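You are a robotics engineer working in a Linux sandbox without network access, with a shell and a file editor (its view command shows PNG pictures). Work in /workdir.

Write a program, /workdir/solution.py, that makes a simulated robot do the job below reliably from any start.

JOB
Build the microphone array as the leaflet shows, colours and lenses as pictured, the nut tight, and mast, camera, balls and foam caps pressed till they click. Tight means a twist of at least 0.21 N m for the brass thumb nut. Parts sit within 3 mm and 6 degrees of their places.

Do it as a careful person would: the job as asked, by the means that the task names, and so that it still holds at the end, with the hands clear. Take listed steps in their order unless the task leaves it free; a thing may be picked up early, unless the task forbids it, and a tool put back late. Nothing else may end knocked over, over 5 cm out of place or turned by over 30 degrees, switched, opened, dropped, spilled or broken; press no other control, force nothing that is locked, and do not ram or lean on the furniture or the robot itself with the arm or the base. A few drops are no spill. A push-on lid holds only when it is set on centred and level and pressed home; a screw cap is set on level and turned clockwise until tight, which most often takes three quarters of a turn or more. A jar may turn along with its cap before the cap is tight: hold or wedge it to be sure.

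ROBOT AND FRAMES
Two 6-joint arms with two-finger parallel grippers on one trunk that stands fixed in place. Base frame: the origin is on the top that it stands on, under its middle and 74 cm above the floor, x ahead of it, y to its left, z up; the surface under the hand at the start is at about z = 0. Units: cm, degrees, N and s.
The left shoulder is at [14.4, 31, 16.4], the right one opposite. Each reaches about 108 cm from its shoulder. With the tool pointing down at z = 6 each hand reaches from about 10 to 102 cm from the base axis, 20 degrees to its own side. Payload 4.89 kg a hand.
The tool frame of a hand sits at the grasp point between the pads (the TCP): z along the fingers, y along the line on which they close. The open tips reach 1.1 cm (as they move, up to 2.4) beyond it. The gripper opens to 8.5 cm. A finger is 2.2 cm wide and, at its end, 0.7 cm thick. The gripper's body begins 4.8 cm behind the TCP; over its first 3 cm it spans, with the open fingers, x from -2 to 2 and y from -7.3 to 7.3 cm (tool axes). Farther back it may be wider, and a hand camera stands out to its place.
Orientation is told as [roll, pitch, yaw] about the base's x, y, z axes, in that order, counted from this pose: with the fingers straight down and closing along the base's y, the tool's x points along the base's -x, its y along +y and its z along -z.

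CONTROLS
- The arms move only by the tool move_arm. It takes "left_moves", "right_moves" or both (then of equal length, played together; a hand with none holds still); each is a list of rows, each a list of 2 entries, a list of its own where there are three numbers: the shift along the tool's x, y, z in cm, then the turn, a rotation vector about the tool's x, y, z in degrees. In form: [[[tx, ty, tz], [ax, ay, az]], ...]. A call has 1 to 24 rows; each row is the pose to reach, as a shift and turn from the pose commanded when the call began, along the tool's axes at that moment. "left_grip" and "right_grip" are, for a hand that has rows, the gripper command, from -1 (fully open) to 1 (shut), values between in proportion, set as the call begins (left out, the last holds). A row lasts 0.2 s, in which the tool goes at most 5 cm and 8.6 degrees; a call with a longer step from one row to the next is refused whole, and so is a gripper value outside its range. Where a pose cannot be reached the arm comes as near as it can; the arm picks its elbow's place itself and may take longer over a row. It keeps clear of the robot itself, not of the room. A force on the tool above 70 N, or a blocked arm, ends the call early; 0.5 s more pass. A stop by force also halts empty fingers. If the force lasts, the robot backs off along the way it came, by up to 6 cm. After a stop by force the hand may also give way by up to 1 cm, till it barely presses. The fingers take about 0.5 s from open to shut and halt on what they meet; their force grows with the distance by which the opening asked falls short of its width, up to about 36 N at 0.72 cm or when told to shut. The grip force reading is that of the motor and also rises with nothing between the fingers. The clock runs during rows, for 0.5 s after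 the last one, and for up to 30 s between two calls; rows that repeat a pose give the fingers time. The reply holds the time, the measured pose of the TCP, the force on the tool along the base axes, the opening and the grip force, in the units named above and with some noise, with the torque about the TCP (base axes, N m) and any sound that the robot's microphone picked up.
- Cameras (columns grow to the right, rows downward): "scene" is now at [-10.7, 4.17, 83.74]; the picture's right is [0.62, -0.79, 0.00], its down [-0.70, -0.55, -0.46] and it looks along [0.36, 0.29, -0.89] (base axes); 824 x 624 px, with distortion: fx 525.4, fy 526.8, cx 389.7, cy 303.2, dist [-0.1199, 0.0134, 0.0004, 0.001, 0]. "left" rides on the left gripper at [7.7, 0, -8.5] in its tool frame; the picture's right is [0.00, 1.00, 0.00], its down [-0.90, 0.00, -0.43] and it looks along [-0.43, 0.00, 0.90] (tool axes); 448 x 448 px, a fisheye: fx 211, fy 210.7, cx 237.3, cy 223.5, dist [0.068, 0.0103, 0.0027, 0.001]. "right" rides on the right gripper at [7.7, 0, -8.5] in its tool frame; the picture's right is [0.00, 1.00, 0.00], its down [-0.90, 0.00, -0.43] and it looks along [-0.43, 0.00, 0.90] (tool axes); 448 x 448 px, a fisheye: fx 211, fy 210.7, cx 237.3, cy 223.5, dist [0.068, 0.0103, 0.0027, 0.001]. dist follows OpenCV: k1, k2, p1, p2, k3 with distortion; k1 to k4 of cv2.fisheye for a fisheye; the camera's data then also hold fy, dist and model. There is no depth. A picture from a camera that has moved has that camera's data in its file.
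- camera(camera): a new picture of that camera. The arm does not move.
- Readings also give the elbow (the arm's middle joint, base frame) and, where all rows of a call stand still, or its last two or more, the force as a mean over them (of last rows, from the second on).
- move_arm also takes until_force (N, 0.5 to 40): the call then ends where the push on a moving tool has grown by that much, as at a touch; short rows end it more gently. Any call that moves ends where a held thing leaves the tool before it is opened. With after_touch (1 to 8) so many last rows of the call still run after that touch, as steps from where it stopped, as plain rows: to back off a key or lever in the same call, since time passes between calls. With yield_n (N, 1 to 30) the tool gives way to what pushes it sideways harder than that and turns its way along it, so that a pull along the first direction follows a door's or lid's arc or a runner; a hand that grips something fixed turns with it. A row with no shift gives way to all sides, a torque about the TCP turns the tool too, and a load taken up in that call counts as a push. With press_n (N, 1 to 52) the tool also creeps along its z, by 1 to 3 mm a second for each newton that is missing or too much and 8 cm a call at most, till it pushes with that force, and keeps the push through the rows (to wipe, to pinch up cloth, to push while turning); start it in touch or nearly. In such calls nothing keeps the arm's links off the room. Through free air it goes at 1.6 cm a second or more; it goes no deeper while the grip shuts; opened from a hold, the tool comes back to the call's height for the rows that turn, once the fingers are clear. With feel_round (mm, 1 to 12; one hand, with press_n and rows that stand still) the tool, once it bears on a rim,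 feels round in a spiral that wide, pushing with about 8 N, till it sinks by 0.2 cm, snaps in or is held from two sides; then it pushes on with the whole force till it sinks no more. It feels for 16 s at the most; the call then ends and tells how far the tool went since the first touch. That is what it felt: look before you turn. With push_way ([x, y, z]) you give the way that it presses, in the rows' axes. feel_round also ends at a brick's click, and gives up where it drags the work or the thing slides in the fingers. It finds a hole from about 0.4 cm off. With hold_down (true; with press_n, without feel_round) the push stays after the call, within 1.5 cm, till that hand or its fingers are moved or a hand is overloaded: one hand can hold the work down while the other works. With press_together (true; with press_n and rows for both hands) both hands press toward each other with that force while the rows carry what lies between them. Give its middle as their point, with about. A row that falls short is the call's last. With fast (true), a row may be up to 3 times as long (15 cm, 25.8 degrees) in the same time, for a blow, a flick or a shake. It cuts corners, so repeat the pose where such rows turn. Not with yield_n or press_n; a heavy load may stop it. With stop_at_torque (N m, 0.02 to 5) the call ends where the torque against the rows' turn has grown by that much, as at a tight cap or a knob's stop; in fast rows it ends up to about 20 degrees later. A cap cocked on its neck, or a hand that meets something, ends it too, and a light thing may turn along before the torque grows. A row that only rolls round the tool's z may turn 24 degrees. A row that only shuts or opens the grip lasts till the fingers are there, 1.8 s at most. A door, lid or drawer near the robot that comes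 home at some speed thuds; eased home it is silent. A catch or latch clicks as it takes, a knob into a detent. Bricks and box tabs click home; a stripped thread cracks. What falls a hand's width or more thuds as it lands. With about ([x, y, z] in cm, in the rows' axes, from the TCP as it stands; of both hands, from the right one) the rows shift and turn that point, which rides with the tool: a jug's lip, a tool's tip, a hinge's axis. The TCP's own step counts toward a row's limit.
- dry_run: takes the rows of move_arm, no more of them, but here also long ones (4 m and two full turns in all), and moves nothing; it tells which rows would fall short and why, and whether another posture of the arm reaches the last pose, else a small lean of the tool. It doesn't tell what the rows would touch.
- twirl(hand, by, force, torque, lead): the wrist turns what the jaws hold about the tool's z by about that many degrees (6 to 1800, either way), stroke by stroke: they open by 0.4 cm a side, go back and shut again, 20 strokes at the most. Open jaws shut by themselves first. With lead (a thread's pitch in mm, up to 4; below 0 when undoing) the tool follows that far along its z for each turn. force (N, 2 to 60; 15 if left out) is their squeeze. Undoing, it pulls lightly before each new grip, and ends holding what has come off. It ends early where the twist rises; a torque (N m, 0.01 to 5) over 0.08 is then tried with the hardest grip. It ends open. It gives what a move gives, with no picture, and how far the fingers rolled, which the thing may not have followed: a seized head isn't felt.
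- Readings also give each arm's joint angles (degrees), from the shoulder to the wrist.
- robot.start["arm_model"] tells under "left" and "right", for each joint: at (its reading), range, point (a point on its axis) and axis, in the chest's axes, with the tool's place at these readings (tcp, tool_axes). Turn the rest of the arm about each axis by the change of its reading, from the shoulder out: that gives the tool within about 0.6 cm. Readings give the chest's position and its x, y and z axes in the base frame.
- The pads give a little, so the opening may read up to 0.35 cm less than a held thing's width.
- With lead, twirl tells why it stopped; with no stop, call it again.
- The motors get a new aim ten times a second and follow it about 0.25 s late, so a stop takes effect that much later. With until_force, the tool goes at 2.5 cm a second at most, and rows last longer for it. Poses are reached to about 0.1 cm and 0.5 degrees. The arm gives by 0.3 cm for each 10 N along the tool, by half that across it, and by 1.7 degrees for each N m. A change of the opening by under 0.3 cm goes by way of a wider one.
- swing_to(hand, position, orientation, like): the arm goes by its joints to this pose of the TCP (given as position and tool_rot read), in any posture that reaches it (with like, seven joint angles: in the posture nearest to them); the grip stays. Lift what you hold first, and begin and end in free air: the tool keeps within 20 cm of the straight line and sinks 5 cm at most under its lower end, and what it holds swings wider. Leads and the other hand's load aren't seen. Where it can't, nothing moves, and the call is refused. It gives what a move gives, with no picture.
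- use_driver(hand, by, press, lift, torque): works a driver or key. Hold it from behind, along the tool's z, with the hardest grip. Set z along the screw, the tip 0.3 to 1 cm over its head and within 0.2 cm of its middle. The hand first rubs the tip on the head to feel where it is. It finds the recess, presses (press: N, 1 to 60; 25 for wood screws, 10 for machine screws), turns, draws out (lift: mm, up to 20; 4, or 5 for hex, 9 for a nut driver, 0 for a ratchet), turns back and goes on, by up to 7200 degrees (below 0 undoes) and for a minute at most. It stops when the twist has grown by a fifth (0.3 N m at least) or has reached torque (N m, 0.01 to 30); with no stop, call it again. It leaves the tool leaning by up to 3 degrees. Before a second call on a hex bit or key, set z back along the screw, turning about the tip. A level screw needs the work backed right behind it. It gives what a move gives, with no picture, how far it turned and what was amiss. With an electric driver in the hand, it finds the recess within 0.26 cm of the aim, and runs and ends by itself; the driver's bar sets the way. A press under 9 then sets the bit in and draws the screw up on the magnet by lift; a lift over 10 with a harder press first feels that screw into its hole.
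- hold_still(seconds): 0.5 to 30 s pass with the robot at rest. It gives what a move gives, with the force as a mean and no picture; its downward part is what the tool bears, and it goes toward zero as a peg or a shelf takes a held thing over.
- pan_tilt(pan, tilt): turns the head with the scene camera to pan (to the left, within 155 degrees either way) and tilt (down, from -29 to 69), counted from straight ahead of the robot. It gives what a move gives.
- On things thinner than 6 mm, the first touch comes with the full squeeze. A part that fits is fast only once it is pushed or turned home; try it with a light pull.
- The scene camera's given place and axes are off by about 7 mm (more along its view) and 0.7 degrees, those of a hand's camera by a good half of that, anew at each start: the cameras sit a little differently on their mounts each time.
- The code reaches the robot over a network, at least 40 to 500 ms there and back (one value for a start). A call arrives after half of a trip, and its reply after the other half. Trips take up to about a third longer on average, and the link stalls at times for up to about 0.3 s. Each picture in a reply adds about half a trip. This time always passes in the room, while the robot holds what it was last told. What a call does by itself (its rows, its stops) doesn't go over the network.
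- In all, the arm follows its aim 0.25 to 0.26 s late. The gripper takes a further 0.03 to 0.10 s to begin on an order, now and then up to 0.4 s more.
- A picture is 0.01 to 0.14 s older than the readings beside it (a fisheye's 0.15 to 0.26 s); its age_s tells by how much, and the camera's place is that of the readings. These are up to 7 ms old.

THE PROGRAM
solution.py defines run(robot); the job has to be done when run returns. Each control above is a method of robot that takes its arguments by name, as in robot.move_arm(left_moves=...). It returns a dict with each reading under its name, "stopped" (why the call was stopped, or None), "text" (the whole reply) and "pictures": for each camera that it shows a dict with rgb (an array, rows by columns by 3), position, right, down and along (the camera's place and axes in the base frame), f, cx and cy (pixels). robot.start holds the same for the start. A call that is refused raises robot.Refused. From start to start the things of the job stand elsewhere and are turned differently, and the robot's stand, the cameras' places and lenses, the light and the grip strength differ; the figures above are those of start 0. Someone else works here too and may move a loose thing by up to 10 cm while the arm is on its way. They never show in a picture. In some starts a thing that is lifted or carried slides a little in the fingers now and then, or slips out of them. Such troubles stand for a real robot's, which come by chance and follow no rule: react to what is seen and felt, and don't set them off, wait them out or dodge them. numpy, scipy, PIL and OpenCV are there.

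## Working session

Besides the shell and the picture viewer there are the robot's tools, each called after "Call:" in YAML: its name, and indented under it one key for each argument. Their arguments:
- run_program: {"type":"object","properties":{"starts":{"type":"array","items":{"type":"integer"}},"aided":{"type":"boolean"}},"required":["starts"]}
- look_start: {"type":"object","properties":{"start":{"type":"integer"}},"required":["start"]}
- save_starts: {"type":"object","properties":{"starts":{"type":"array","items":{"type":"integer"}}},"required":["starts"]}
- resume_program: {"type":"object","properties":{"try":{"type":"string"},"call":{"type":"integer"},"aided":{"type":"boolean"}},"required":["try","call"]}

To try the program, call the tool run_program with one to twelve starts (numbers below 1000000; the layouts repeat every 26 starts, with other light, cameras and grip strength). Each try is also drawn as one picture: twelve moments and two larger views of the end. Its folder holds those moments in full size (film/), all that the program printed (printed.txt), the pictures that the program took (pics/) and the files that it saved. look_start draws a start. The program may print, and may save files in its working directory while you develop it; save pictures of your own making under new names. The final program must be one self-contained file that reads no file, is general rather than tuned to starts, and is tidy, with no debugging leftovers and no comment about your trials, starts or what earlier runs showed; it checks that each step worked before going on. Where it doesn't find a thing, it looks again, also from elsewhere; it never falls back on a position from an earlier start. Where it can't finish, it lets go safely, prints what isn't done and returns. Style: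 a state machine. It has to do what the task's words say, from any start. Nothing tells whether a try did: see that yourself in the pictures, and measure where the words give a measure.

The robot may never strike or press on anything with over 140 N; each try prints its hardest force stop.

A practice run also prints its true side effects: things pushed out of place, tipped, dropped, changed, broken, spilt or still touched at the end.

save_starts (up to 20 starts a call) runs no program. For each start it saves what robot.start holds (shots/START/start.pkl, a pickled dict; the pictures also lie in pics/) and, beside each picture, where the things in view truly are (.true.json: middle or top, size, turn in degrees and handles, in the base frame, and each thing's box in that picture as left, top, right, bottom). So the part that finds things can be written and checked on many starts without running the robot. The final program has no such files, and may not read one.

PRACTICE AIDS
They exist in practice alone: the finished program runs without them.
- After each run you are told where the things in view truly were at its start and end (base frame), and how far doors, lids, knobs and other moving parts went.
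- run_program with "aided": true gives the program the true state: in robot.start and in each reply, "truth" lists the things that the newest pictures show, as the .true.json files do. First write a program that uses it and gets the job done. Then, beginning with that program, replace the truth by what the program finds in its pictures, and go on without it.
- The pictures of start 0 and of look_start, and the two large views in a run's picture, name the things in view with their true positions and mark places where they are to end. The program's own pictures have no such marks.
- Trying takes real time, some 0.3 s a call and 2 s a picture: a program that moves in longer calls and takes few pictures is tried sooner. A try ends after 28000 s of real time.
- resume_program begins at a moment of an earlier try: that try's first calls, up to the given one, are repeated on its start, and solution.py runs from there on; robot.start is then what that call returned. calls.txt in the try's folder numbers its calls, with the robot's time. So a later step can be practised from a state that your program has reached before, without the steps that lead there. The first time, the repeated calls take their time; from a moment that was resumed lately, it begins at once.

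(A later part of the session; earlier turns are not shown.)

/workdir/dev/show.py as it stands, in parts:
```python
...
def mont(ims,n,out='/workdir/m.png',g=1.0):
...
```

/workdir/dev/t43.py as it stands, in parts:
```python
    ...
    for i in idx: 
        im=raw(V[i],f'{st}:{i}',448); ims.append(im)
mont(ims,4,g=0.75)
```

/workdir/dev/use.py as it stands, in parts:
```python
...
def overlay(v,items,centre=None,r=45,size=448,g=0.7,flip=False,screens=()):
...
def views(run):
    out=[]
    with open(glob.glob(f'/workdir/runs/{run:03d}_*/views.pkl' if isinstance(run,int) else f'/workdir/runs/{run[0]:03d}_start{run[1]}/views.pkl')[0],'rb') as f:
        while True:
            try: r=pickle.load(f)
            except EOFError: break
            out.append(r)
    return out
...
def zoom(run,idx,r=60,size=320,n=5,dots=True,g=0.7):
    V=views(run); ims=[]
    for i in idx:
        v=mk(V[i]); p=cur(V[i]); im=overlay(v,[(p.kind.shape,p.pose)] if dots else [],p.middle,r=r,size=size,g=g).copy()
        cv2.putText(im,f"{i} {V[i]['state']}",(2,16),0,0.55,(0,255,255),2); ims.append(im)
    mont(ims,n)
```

View /workdir/m.png

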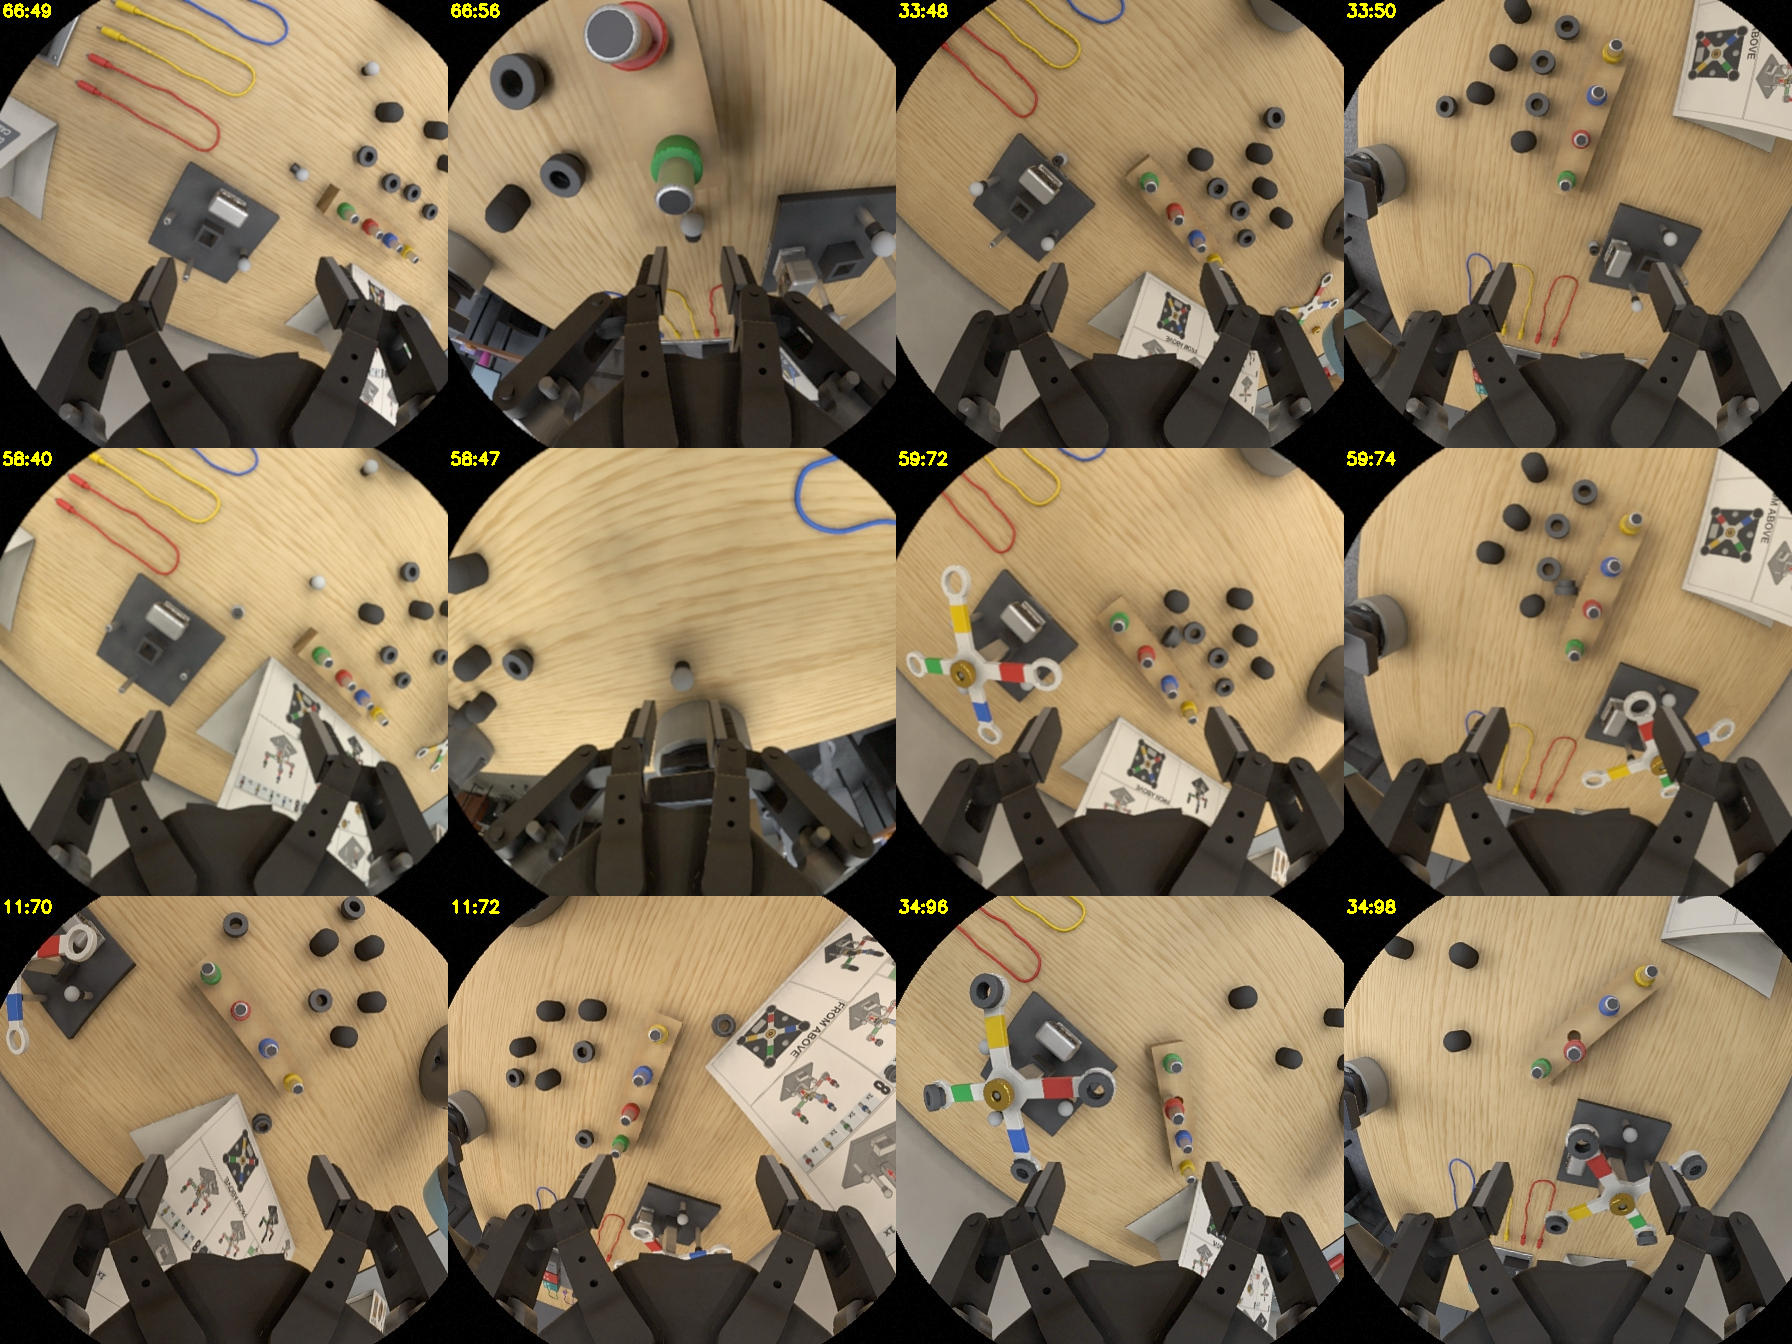

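```bash
cd /workdir && awk '/DROP at \[32.77/{f=1} f' runs/038_start34/log.txt | grep -v "^        c\|fit MOUNT (0, 1, 5) sup 0.[0-4]" | head -60 | cut -c1-150; cat > dev/t44.py <<'E'
from dev.use import *
ims=[]
def z(st,i,c,r=32):
    v=mk(views((38,st))[i]); im=overlay(v,[],np.array(c),r=r,size=256,g=0.6).copy(); cv2.putText(im,f'{st}:{i}',(2,16),0,0.55,(255,255,0),2); ims.append(im)
for i in (48,49,50): z(33,i,(39.3,-4.3,1),20)
for i in (40,41,42): z(58,i,(36.0,-2.5,1),30)
for i in (72,73,74,75): z(34,i,(30.1,33.7,1.5),25)
V=views((38,34))
for i in (76,77,78,79,80,81,82,83):
    p=cur(V[i]) if V[i]['part'] is not None else None
    if p: z(34,i,p.middle,50)
mont(ims,6)
E
OMP_NUM_THREADS=1 python3 -m dev.t44
```

```text
   !!! DROP at [32.77 18.19 13.27]
   !!! Trouble('dropped on purpose')
recover [mount] right t827.8 c457 w924 p32
search [mount] right t828.7 c458 w925 p32
      view 72 
      view 73 
      view 74 
      fit MOUNT (0, 1) sup 0.68 n352 change [ 0.08 -0.16  0.    0.    0.    0.  ]
      fit MOUNT (0, 1, 5) sup 0.66 n371 change [-0.29 -0.34  0.    0.   -0.    1.04]
      fit MOUNT (0, 1, 5) sup 0.69 n324 change [-0.28 -0.06  0.   -0.   -0.   17.82]
      fit MOUNT (0, 1, 5) sup 0.71 n297 change [ 0.16 -0.3   0.   -0.    0.   -1.57]
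      fit MOUNT (0, 1, 5) sup 0.58 n304 change [  0.5   -0.09   0.     0.    -0.   -17.22]
      fit MOUNT (0, 1, 5) sup 0.65 n322 change [  0.57   0.05   0.     0.    -0.   -16.83]
      fit MOUNT (0, 1, 5) sup 0.67 n350 change [  0.6    0.51   0.     0.    -0.   -25.41]
      fit MOUNT (0, 1, 5) sup 0.69 n355 change [ 0.34  0.24  0.   -0.    0.   -6.55]
      fit MOUNT (0, 1, 5) sup 0.60 n371 change [ 0.26 -0.    0.    0.   -0.   -3.45]
      fit MOUNT (0, 1, 5) sup 0.58 n412 change [ -0.23   0.07   0.     0.    -0.   -19.58]
      fit MOUNT (0, 1, 5) sup 0.60 n413 change [ 0.15  0.06  0.   -0.   -0.   18.36]
      fit MOUNT (0, 1, 5) sup 0.54 n353 change [ 0.   -0.18  0.   -0.   -0.   10.3 ]
      fit MOUNT (0, 1, 5) sup 0.68 n372 change [-0.48  0.34  0.    0.    0.   30.73]
      fit MOUNT (0, 1, 5) sup 0.63 n189 change [ 0.27  0.79  0.    0.   -0.   11.35]
      fit MOUNT (0, 1, 5) sup 0.61 n179 change [ -0.78  -1.12   0.    -0.     0.   -26.3 ]
      fit MOUNT (0, 1, 5) sup 0.56 n230 change [ -0.74  -0.14   0.    -0.     0.   -16.35]
      fit MOUNT (0, 1, 5) sup 0.52 n177 change [-0.61  0.29  0.    0.    0.    7.73]
      fit MOUNT (0, 1, 5) sup 0.67 n166 change [ 0.52  0.39  0.    0.   -0.   31.7 ]
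      fit MOUNT (0, 1, 5) sup 0.78 n444 change [ 0.71 -0.5   0.    0.    0.   17.98]
      fit MOUNT (0, 1, 5) sup 0.79 n462 change [ 0.23  0.05  0.    0.    0.   -7.87]
      fit MOUNT (0, 1, 5) sup 0.57 n469 change [ 0.09  0.04  0.    0.   -0.   -3.52]
      fit MOUNT (0, 1, 5) sup 0.59 n467 change [ 0.11  0.07  0.    0.    0.   20.4 ]
      fit MOUNT (0, 1, 5) sup 0.60 n467 change [-0.44 -0.44  0.   -0.    0.   -5.61]
      fit MOUNT (0, 1, 5) sup 0.52 n364 change [-0.35 -0.08  0.    0.    0.   14.92]
      fit MOUNT (0, 1, 5) sup 0.65 n364 change [-0.31 -0.8   0.   -0.    0.    1.03]
      fit MOUNT (0, 1, 5) sup 0.66 n362 change [-0.43 -0.57  0.   -0.   -0.   14.84]
      fit MOUNT (0, 1, 5) sup 0.66 n354 change [ 0.13 -0.67  0.    0.    0.    1.5 ]
      fit MOUNT (0, 1, 5) sup 0.66 n349 change [  0.57  -0.6    0.    -0.    -0.   -17.84]
      fit MOUNT (0, 1, 5) sup 0.67 n359 change [  0.77  -0.22   0.     0.     0.   -17.42]
      fit MOUNT (0, 1, 5) sup 0.56 n381 change [  0.64  -0.05   0.     0.     0.   -18.62]
      fit MOUNT (0, 1) sup 0.59 n423 change [ 0.26 -0.44  0.    0.    0.    0.  ]
      fit MOUNT (0, 1) sup 0.57 n472 change [ 0.19 -0.97  0.    0.    0.    0.  ]
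   !!! found mount [30.14 33.72  1.5 ] y52.1 t90.0 tb [-0.19 -0.03  0.  ] yaw 143.0 tilt 90
   SNAP 471
choose [mount] right t849.5 c471 w945 p33
approach [mount] right t849.5 c471 w946 p34
      cpu 2.4
      grip [24.92 19.66  3.43] y-45.0 t180.0 cost 0.09 open 4.45 relay False part [24.92 19.66  0.  ] y-0.0 t0.0
sight [mount] right t857.2 c474 w954 p37
      view 75 tb [-0.02 -0.06 -0.  ] yaw -95.0 tilt 0
      fit MOUNT (0, 1) sup 0.99 n147 change [-0.02  0.05  0.    0.    0.    0.  ]
take [mount] right t858.5 c476 w957 p37
      view 76 tb [ 0.1  -0.11  0.1 ] yaw -93.0 tilt 0
      fit MOUNT (0,) sup 0.53 n113 change [ 0.01 -0.01  0.    0.    0.    0.  ]
lift [mount] right t864.9 c481 w963 p37
carry [mount] right t866.9 c482 w966 p37
aim [mount] right t875.9 c486 w979 p37
      view 77 tb [-0.11  0.07  0.12] yaw 87.0 tilt 0
      fit MOUNT (0,) sup 0.53 n115 change [-0.09  0.09  0.    0.    0.    0.  ]
      fit CROSS (0, 1, 5) sup 0.89 n436 change [ 0.03  0.1   0.    0.    0.   -0.56]
insert [mount] right t877.2 c488 w982 p37
release [mount] right t887.8 c494 w997 p37
      view 78 tb [-0.08 -0.04 -0.  ] yaw 88.0 tilt 0
```

View /workdir/m.png

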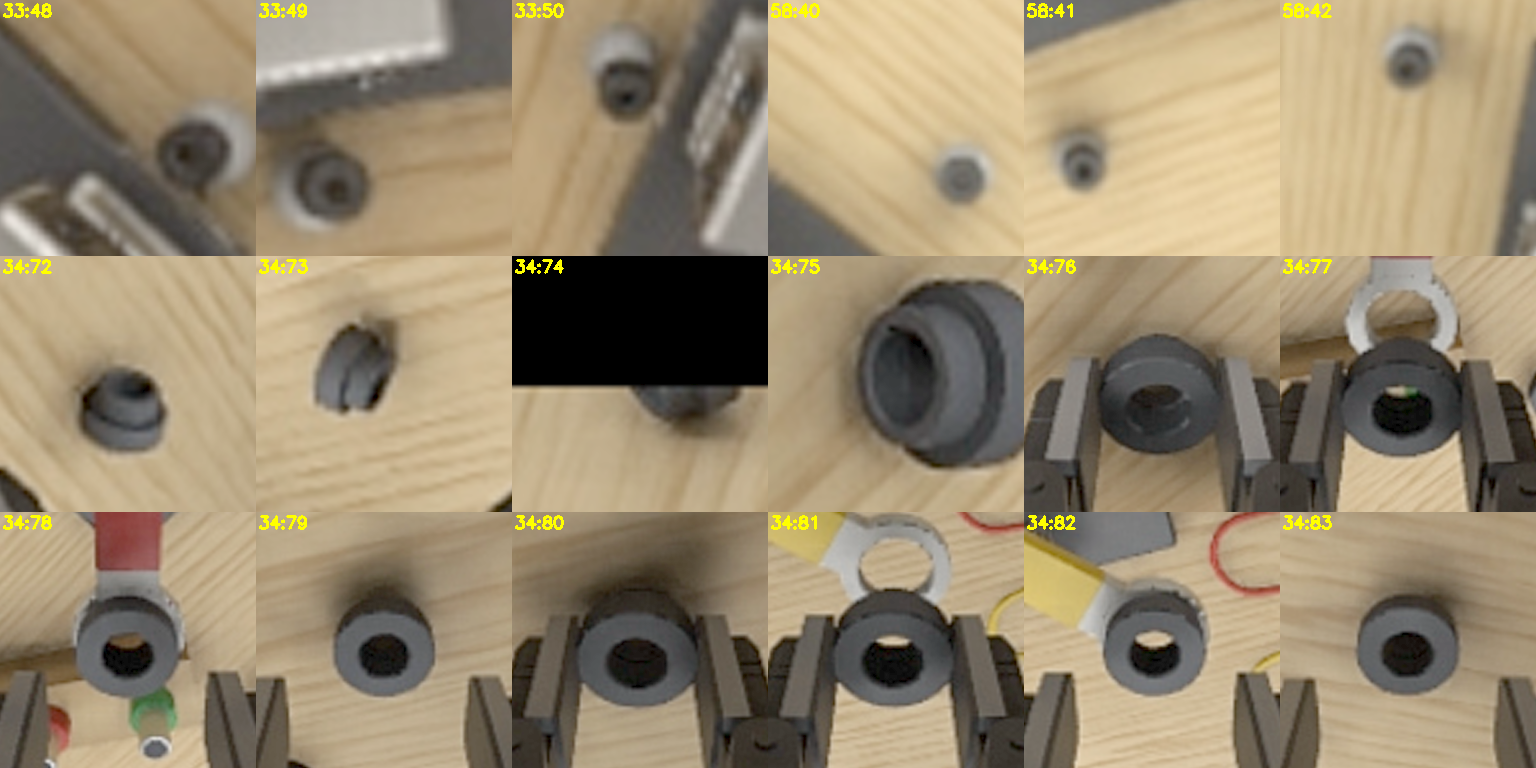

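```bash
cd /workdir && awk '/view 86/{f=1} /view 96/{f=0} f' runs/038_start34/log.txt | grep -v " hold " | sed "s/right_//g; s/'//g; s/push_way: \[[^]]*\], //; s/^ *//; s/M \[.*\] \[/[/" | cut -c1-170 | head -90; cat > dev/t44.py <<'E'
from dev.use import *
zoom((38,34),range(87,95),r=55,size=300,n=4,dots=False,g=0.6)
E
OMP_NUM_THREADS=1 python3 -m dev.t44
```

```text
view 86 tb [ 0.   -0.15  0.6 ] yaw 33.0 tilt 23
fit MOUNT (0, 1) sup 0.61 n137 change [ 0.19 -0.23  0.    0.    0.    0.  ]
next_step [mount] right t963.4 c548 w1104 p41
SNAP 548
choose [mount] right t963.4 c548 w1104 p41
c550 move {moves: 18} t968.4 [29.79, -55.16, 48.03] [0.0, -0.1, -0.4] F [0.9, -1.2, 0.3] w 4.0 0.0 M [0.0, -0.02, 0.02] 
approach [mount] left t968.4 c550 w1108 p41
c553 move {left_moves: 21, left_grip: -0.04705882352941182} t974.4 [32.69, 37.37, 6.97] [0.4, 45.3, 52.3] F [0.3, -0.7, -0.5] w 4.46 0.0 M [-0.02, 0.01, -0.02] 
grip [31.87 35.95  2.97] y52.1 t135.0 cost 4.42 open 4.45 relay True part [30.14 33.72  1.5 ] y52.1 t90.0
sight [mount] left t974.4 c553 w1114 p42
view 87 tb [-0.19 -0.03  0.  ] yaw 143.0 tilt 90
fit MOUNT (0, 1, 5) sup 0.70 n182 change [-0.28  0.    0.   -0.   -0.   -0.03]
take [mount] left t975.7 c555 w1117 p42
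c556 move {left_moves: 1} t976.9 [32.7, 37.38, 7.18] [-0.3, 44.7, 52.0] F [-0.2, -0.5, 0.1] w 4.46 0.2 M [0.0, -0.03, 0.0] 
c557 move {until_force: 6, left_moves: 6} t978.8 [32.85, 37.28, 4.92] [-0.3, 44.7, 51.9] F [0.6, 0.8, 0.3] w 4.46 0.1 M [0.01, 0.0, 0.0] 
c558 move {until_force: 6, left_moves: 7} t980.9 [31.51, 35.91, 3.04] [0.3, 45.3, 52.4] F [-0.1, 0.1, -0.7] w 4.46 0.1 M [-0.01, 0.03, 0.04] 
c559 move {left_moves: 1, left_grip: 1.0} t982.0 [31.51, 35.92, 3.05] [0.3, 45.3, 52.4] F [1.3, 0.0, -0.1] w 2.87 33.1 M [0.0, 0.02, 0.0] 
view 88 tb [-0.01  0.07  0.  ] yaw 143.0 tilt 90
fit MOUNT (0,) sup 0.56 n134 change [0.02 0.02 0.   0.   0.   0.  ]
lift [mount] left t983.3 c561 w1127 p42
c562 move {left_moves: 5} t985.4 [32.84, 37.34, 4.68] [0.3, 45.1, 51.9] F [0.5, -0.2, 0.1] w 2.87 32.9 M [0.0, -0.01, -0.01] 
carry [mount] left t985.4 c562 w1129 p42
c564 move {left_moves: 3} t987.8 [32.69, 37.5, 12.3] [0.0, 45.0, 51.8] F [0.1, -0.8, -0.4] w 2.87 32.6 M [-0.01, -0.01, 0.01] 
c565 move {left_moves: 15} t991.5 [23.46, 0.68, 11.9] [0.0, -44.4, 30.2] F [0.0, 0.3, 0.7] w 2.87 33.3 M [-0.01, 0.03, 0.03] 
c566 move {left_moves: 3} t992.8 [23.38, 1.05, 4.93] [-0.3, -45.2, 30.3] F [-0.3, -0.2, -0.3] w 2.87 33.2 M [0.0, -0.01, -0.04] 
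set_down [mount] left t992.8 c566 w1140 p43
c567 move {until_force: 3, left_moves: 20} t996.4 [23.53, 0.94, 2.71] [-0.2, -45.2, 30.4] F [-0.5, 0.2, 0.1] w 2.87 32.8 [stopped in row 15 (left hand): the force on the 
c568 move {left_moves: 1, left_grip: 0.07058823529411762} t997.5 [23.59, 1.03, 2.72] [-0.2, -45.2, 30.4] F [0.2, 0.5, 0.4] w 3.91 0.0 M [-0.03, -0.01, 0.01] 
c569 move {left_moves: 5} t999.2 [23.56, 1.08, 5.71] [-0.2, -45.1, 30.4] F [-0.4, 0.0, 0.5] w 3.91 0.2 M [0.0, 0.02, 0.02] 
view 89 tb [ 0.01 -0.03 -0.  ] yaw 105.0 tilt 0
fit MOUNT (0, 1) sup 0.64 n188 change [-0.26  0.06  0.    0.    0.    0.  ]
SNAP 571
choose [mount] left t1000.5 c571 w1150 p43
c573 move {left_moves: 14} t1005.2 [29.85, 49.07, 26.92] [-0.3, -22.4, 80.4] F [-0.1, -0.4, -0.4] w 3.91 0.1 M [0.02, -0.04, 0.02] 
c574 move {left_moves: 14} t1009.4 [-1.76, 86.1, 47.92] [0.1, 0.1, 129.8] F [1.2, 0.7, 0.5] w 3.91 0.1 M [0.01, 0.05, 0.01] 
approach [mount] right t1009.4 c574 w1158 p43
c577 move {moves: 20, grip: -0.04705882352941182} t1014.9 [24.6, 1.69, 9.09] [0.1, 0.1, 104.9] F [0.8, -0.7, 0.4] w 4.48 0.1 M [-0.01, 0.03, -0.01] 
c578 move {moves: 2, grip: -0.04705882352941182} t1016.0 [24.7, 1.78, 6.48] [0.2, 0.0, 104.9] F [1.0, -0.1, 0.4] w 4.48 0.0 M [0.01, 0.03, 0.0] 
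grip [24.63  1.79  3.43] y105.0 t180.0 cost 0.07 open 4.45 relay False part [24.63  1.79  0.  ] y30.0 t0.0
sight [mount] right t1016.0 c578 w1163 p44
view 90 tb [ 0.27 -0.09 -0.  ] yaw 105.0 tilt 0
fit MOUNT (0, 1) sup 0.92 n147 change [0.35 0.03 0.   0.   0.   0.  ]
take [mount] right t1017.3 c580 w1165 p44
c581 move {moves: 1} t1018.5 [24.99, 1.86, 6.63] [-0.2, 0.3, 105.4] F [-0.4, 0.8, -0.3] w 4.48 0.1 M [-0.05, 0.0, 0.0] 
c582 move {until_force: 6, moves: 2} t1019.6 [24.95, 1.86, 6.02] [-0.2, -0.4, 104.9] F [0.2, -0.5, 0.1] w 4.48 0.1 M [-0.02, -0.01, -0.01] 
c583 move {until_force: 6, moves: 7} t1021.7 [24.9, 1.75, 3.44] [0.1, 0.0, 104.9] F [0.2, -0.3, -0.5] w 4.48 0.1 M [0.04, 0.03, -0.02] 
c584 move {moves: 1, grip: 1.0} t1023.4 [24.95, 1.84, 3.41] [0.2, 0.0, 104.9] F [-0.3, 0.1, 0.1] w 3.01 32.5 M [0.02, -0.04, 0.04] 
view 91 tb [ 0.02 -0.12 -0.  ] yaw 104.0 tilt 0
fit MOUNT (0,) sup 0.82 n118 change [ 0.01 -0.02  0.    0.    0.    0.  ]
lift [mount] right t1024.7 c586 w1173 p44
c587 move {moves: 5} t1026.7 [25.07, 1.76, 5.88] [0.3, 0.0, 104.9] F [0.3, -0.3, 0.0] w 3.01 32.7 M [-0.04, 0.0, -0.05] 
carry [mount] right t1026.7 c587 w1175 p44
c589 move {moves: 4} t1028.8 [25.06, 1.84, 18.27] [0.3, 0.0, 104.9] F [-0.9, -0.7, -0.5] w 3.01 32.3 M [0.01, 0.01, -0.03] 
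c590 move {moves: 10} t1031.5 [52.02, 5.43, 18.6] [-0.2, -0.4, 44.9] F [0.1, -0.1, -0.6] w 3.01 32.8 M [0.04, 0.02, 0.03] 
c591 move {moves: 2} t1032.6 [52.24, 5.42, 16.18] [0.4, 0.3, 45.0] F [0.8, -0.4, -0.8] w 3.01 33.3 M [0.01, 0.0, -0.02] 
aim [mount] right t1032.6 c591 w1182 p44
view 92 tb [0.01 0.01 0.01] yaw 45.0 tilt 0
fit MOUNT (0,) sup 0.77 n117 change [0.03 0.03 0.   0.   0.   0.  ]
fit CROSS (0, 1, 5) sup 0.86 n334 change [-0.03  0.05  0.    0.    0.   -0.04]
insert [mount] right t1033.9 c593 w1184 p44
c594 move {until_force: 4, moves: 5} t1036.0 [51.96, 5.15, 14.5] [0.4, 0.2, 45.0] F [0.6, 0.3, -0.5] w 3.01 32.7 M [0.0, -0.04, 0.0] 
c595 move {moves: 1} t1036.9 [52.15, 5.33, 14.36] [0.0, -0.2, 44.5] F [0.2, -0.9, -1.0] w 3.01 32.7 M [-0.02, -0.02, 0.01] 
c596 move {moves: 1} t1037.8 [52.17, 5.36, 14.5] [-0.1, 0.2, 45.0] F [-0.1, -0.1, 0.6] w 3.01 32.9 M [-0.02, 0.01, -0.01] 
c597 move {moves: 1} t1038.7 [52.09, 5.39, 14.51] [0.5, -0.2, 45.0] F [1.1, -0.6, -1.2] w 3.01 32.9 M [-0.04, 0.0, 0.03] 
c598 move {until_force: 7, moves: 15} t1041.0 [52.12, 5.36, 13.8] [0.5, -0.2, 45.0] F [1.2, 0.4, 1.0] w 3.01 32.8 [stopped in row 8 (right hand): the force on the tool ch
c599 move {press_n: 9, feel_round: 5, moves: 6} t1044.3 [52.13, 5.36, 13.06] [0.0, 0.2, 44.9] F [-0.3, 0.8, 1.0] w 3.01 33.0 [the right tool went since the first touch: [
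release [mount] right t1044.3 c599 w1199 p44
c600 move {moves: 1, grip: 0.07058823529411762} t1045.4 [52.13, 5.36, 13.05] [0.0, 0.2, 44.9] F [0.0, -0.6, -0.7] w 4.01 0.1 M [-0.01, -0.02, 0.02] 
c601 move {moves: 5} t1047.1 [52.18, 5.31, 16.05] [0.0, 0.2, 44.9] F [-0.1, -0.1, 0.2] w 4.01 0.2 M [0.03, 0.0, -0.02] 
view 93 tb [-0.   -0.06 -0.  ] yaw 44.0 tilt 0
fit MOUNT (0, 1) sup 0.92 n137 change [-0.03 -0.03  0.    0.    0.    0.  ]
next_step [mount] right t1048.4 c603 w1204 p44
SNAP 603
choose [red microphone] right t1048.4 c603 w1204 p44
cpu 3.4
approach [red microphone] right t1048.4 c603 w1207 p48
c606 move {moves: 6, grip: 0.12941176470588234} t1056.4 [35.3, 14.52, 14.19] [-0.2, 0.0, 59.8] F [0.8, -0.6, -0.5] w 3.68 0.0 M [0.0, -0.01, 0.02] 
c607 move {moves: 2, grip: 0.12941176470588234} t1057.5 [35.59, 14.49, 11.74] [0.0, 0.0, 60.3] F [0.3, -2.0, -0.3] w 3.68 0.1 M [0.0, 0.02, -0.02] 
cpu 2.0
grip [35.45 14.46  6.22] y60.0 t180.0 cost 1.17 open 3.7 relay False part [35.45 14.46  0.6 ] y-0.0 t0.0
sight [red microphone] right t1057.5 c607 w1216 p50
view 94 tb [-0.05 -0.06 -0.  ] yaw -123.0 tilt 0
fit MIC (0, 1) sup 0.75 n178 change [ 0.02 -0.01  0.    0.    0.    0.  ]
take [red microphone] right t1058.8 c609 w1219 p50
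c610 move {until_force: 6, moves: 7} t1061.2 [35.33, 14.46, 8.77] [0.3, 0.1, 60.0] F [-0.7, 0.0, 0.7] w 3.68 0.1 M [-0.01, 0.0, 0.01] 
c611 move {until_force: 6, moves: 7} t1063.3 [35.48, 14.42, 6.21] [-0.2, 0.1, 60.0] F [0.2, -0.4, 0.2] w 3.68 0.0 M [0.01, -0.02, -0.02] 
c612 move {moves: 1, grip: 1.0} t1064.4 [35.51, 14.47, 6.22] [-0.2, 0.1, 60.0] F [0.2, -0.4, 0.4] w 2.19 33.2 M [-0.03, 0.01, -0.02] 
view 95 tb [-0.07 -0.15 -0.  ] yaw -123.0 tilt 0
fit MIC (0,) sup 0.62 n141 change [-0.02 -0.04  0.    0.    0.    0.  ]
lift [red microphone] right t1065.7 c614 w1226 p50
```

View /workdir/m.png

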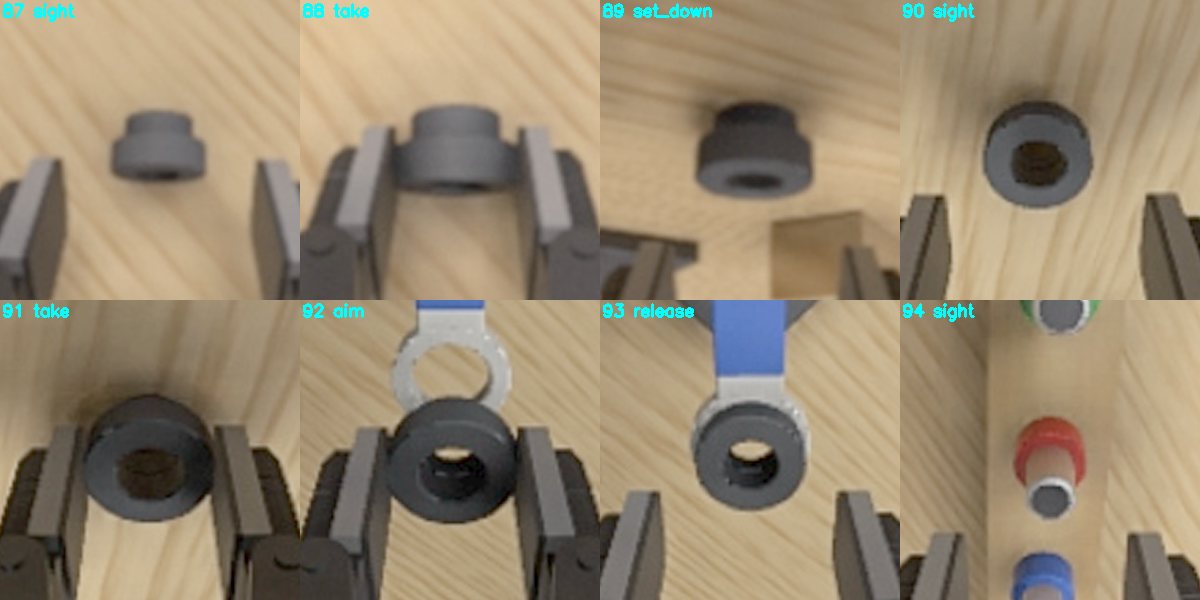

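```bash
cd /workdir && awk '/view 83/{f=1} /view 87/{f=0} f' runs/038_start34/log.txt | grep -v " hold " | sed "s/right_//g; s/'//g; s/push_way: \[[^]]*\], //; s/^ *//" | cut -c1-290 | head -34; cat > dev/t44.py <<'E'
from dev.use import *
zoom((38,34),range(83,87),r=55,size=400,n=4,dots=True,g=0.6)
E
OMP_NUM_THREADS=1 python3 -m dev.t44
```

```text
view 83 tb [-0.03 -0.14 -0.  ] yaw -93.0 tilt 0
fit MOUNT (0, 1) sup 0.91 n147 change [0.05 0.03 0.   0.   0.   0.  ]
take [mount] right t933.2 c528 w1060 p40
c529 move {moves: 1} t934.5 [26.15, 6.43, 6.54] [0.0, 0.0, -165.1] F [-0.8, -0.5, -0.5] w 4.39 0.1 M [0.01, 0.02, 0.0] 
c530 move {until_force: 6, moves: 2} t935.6 [26.23, 6.4, 6.05] [0.0, 0.0, -165.1] F [0.3, -0.4, 0.2] w 4.39 0.1 M [-0.01, -0.01, 0.0] 
c531 move {until_force: 6, moves: 7} t937.7 [26.13, 6.39, 3.41] [0.0, 0.0, -164.6] F [-0.3, -0.1, 0.1] w 4.39 0.1 M [-0.01, -0.02, 0.01] 
c532 move {moves: 1, grip: 1.0} t939.3 [26.12, 6.39, 3.42] [0.0, 0.0, -164.6] F [-0.7, -0.2, -0.7] w 2.96 33.0 M [0.05, 0.02, -0.01] 
view 84 tb [-0.07  0.03  0.1 ] yaw -92.0 tilt 0
fit MOUNT (0,) sup 0.59 n120 change [0.02 0.   0.   0.   0.   0.  ]
lift [mount] right t940.6 c534 w1069 p40
c535 move {moves: 5} t942.6 [26.2, 6.35, 5.94] [0.0, 0.0, -165.1] F [0.5, 0.6, -0.1] w 2.96 33.1 M [-0.03, 0.0, -0.02] 
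carry [mount] right t942.6 c535 w1071 p40
c537 move {moves: 17} t947.0 [27.11, -15.34, 11.12] [-0.1, 0.1, 73.7] F [0.5, 0.3, 0.3] w 2.87 33.3 M [0.01, 0.01, 0.05] 
c538 move {moves: 17} t951.1 [51.78, -7.76, 16.26] [0.0, 0.0, -45.0] F [0.4, -0.4, -0.7] w 2.87 32.9 M [0.03, 0.03, -0.03] 
aim [mount] right t951.1 c538 w1085 p40
view 85 tb [ 0.09 -0.05  0.56] yaw 30.0 tilt 0
fit MOUNT (0,) sup 0.50 n117 change [ 0.3 -0.3  0.   0.   0.   0. ]
fit CROSS (0, 1, 5) sup 0.89 n386 change [0.01 0.02 0.   0.   0.   0.26]
insert [mount] right t952.4 c540 w1090 p41
c541 move {until_force: 4, moves: 5} t954.6 [52.04, -7.59, 14.4] [0.0, 0.0, -45.4] F [0.0, 0.5, -1.0] w 2.87 32.8 M [-0.01, 0.02, 0.01] 
c542 move {moves: 1} t955.5 [51.78, -7.55, 14.42] [0.0, 0.0, -45.4] F [-0.2, -0.2, -1.5] w 2.87 32.7 M [-0.02, 0.01, -0.02] 
c543 move {moves: 1} t956.4 [51.88, -7.62, 14.42] [0.0, 0.0, -44.9] F [0.5, -0.2, -0.2] w 2.87 33.0 M [0.02, -0.02, 0.03] 
c544 move {until_force: 7, moves: 15} t959.5 [51.94, -7.53, 13.34] [0.0, 0.0, -44.9] F [0.5, -0.1, 1.0] w 2.87 33.2 M [0.0, -0.06, 0.01] [stopped in row 12 (right hand): the force on the tool changed by as much as was asked; the commanded pose now ]
release [mount] right t959.5 c544 w1098 p41
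c545 move {moves: 1, grip: 0.07058823529411762} t960.6 [51.94, -7.53, 13.34] [0.0, 0.0, -44.9] F [0.1, -0.4, -0.2] w 4.0 0.1 M [0.01, 0.0, 0.01] 
c546 move {moves: 4} t962.1 [51.9, -7.51, 16.28] [0.0, 0.0, -44.9] F [-0.4, -0.4, 1.2] w 4.0 0.0 M [0.01, 0.02, -0.02] 
view 86 tb [ 0.   -0.15  0.6 ] yaw 33.0 tilt 23
fit MOUNT (0, 1) sup 0.61 n137 change [ 0.19 -0.23  0.    0.    0.    0.  ]
next_step [mount] right t963.4 c548 w1104 p41
SNAP 548
choose [mount] right t963.4 c548 w1104 p41
c550 move {moves: 18} t968.4 [29.79, -55.16, 48.03] [0.0, -0.1, -0.4] F [0.9, -1.2, 0.3] w 4.0 0.0 M [0.0, -0.02, 0.02] 
approach [mount] left t968.4 c550 w1108 p41
c553 move {left_moves: 21, left_grip: -0.04705882352941182} t974.4 [32.69, 37.37, 6.97] [0.4, 45.3, 52.3] F [0.3, -0.7, -0.5] w 4.46 0.0 M [-0.02, 0.01, -0.02] 
```

View /workdir/m.png

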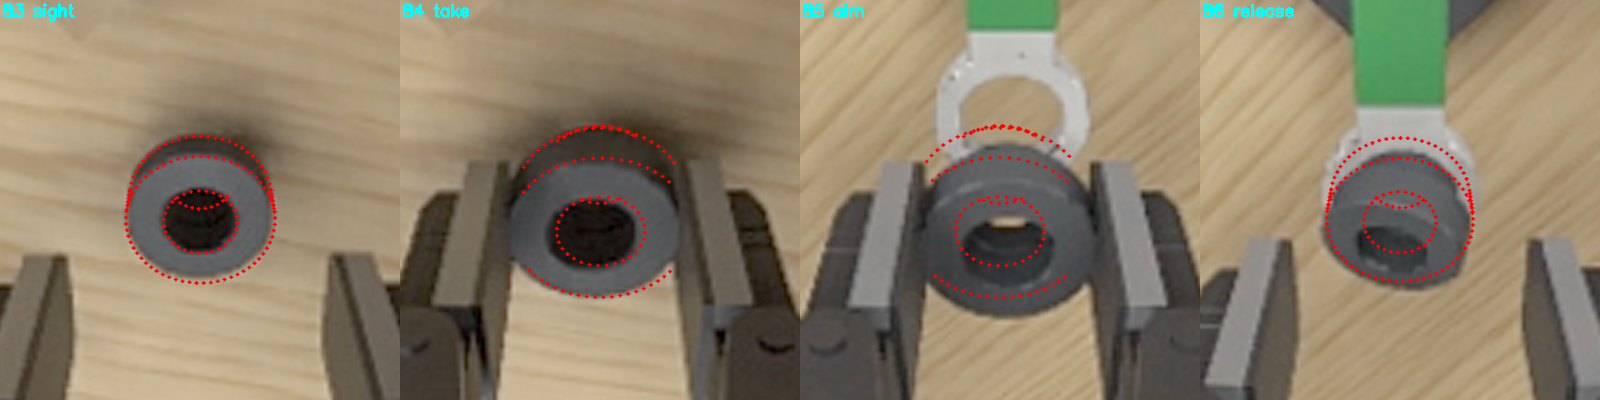

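```bash
cd /workdir && ls runs | sed 's/_.*//' | uniq -c | tail -18 | tr '\n' ' '; cat dev/t42.py; cat > dev/t45.py <<'E'
from dev.use import *
import os
# collect take/aim/release triples with truth
out=[]
for d in sorted(glob.glob('runs/0[2-9]*_start*')):
    n=int(os.path.basename(d)[:3]); st=int(d.split('start')[1])
    if n<22 or not os.path.exists(d+'/views.pkl'): continue
    try: V=views((n,st))
    except Exception as e: continue
    take=None
    for i,r in enumerate(V):
        if r.get('part') is None: continue
        r['id']=(n,st,i)
        if r['state']=='take': take=r
        if r['state'] in('aim','release') and take is not None: out.append((take,r))
pickle.dump(out,open('/tmp/held.pkl','wb'))
import collections
print(collections.Counter((r['state'],r['step'].split()[-1]) for t,r in out))
E
OMP_NUM_THREADS=1 python3 -m dev.t45; ls -la /tmp/held.pkl
```

```text
     11 021       1 022       1 023       1 024       1 025       1 026       1 027       1 028       1 029       1 030       2 031       6 032      12 033       1 034       1 035      10 036       1 037      10 038 import glob,re
for f in sorted(glob.glob('runs/0[23]*/log.txt')):
    L=open(f).read().split('\n'); ev=[]; n=0; st=''; w0=None; nc=0; seen=False
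    for l in L:
        if l and not l.startswith(' '):
            m=re.match(r'(\w+) \[(.*?)\] (\w+)',l)
            if m:
                st,step,arm=m.groups()
                if st=='lift': n+=1; nc+=step=='cross'; seen=False; w0=None
            continue
        m=re.search(r'grip \[.*t(\d+)\.\d cost',l)
        if m: lean=180-int(m[1])
        m=re.search(r'view (\d+) tb \[(.*)\] yaw (\S+) tilt (\S+)',l)
        if m and st=='aim' and not seen:
            seen=True; c=[float(x) for x in m[2].split()]
            if abs(c[2])>0.18 or float(m[4])>3 and step!='ball': ev.append(f'{step[:7]}#{n} dz{c[2]} t{m[4]}')
        m=re.search(r'c(\d+) move.* t[\d.]+ \[(.*?)\].* w ([\d.]+) ([\d.]+)',l)
        if m and st in('lift','carry'):
            w=float(m[3]); 
            if w0 is None: w0=w; ff=m[4]
            if 'left the tool' in l: ev.append(f'DROP {step[:7]}#{n} {arm[0]} lean{lean} z{m[2].split(",")[2]} F{ff} {st}')
            elif abs(w-w0)>0.12 and float(m[4])>10: ev.append(f'{step[:7]}#{n} w{w0}->{w}'); w0=w
    if n>4: print(f[5:17],n,nc,'|'.join(ev))
Counter({('aim', 'ball'): 110, ('aim', 'mount'): 110, ('release', 'mount'): 106, ('aim', 'microphone'): 99, ('release', 'ball'): 98, ('release', 'microphone'): 96, ('aim', 'cap'): 96, ('release', 'cap'): 95, ('aim', 'camera'): 49, ('aim', 'cross'): 38, ('release', 'camera'): 34, ('aim', 'mast'): 31, ('release', 'mast'): 30, ('aim', 'nut'): 28, ('release', 'cross'): 27, ('release', 'nut'): 27})
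-rw-r--r-- 1 agent agent 152382585 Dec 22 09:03 /tmp/held.pkl
```

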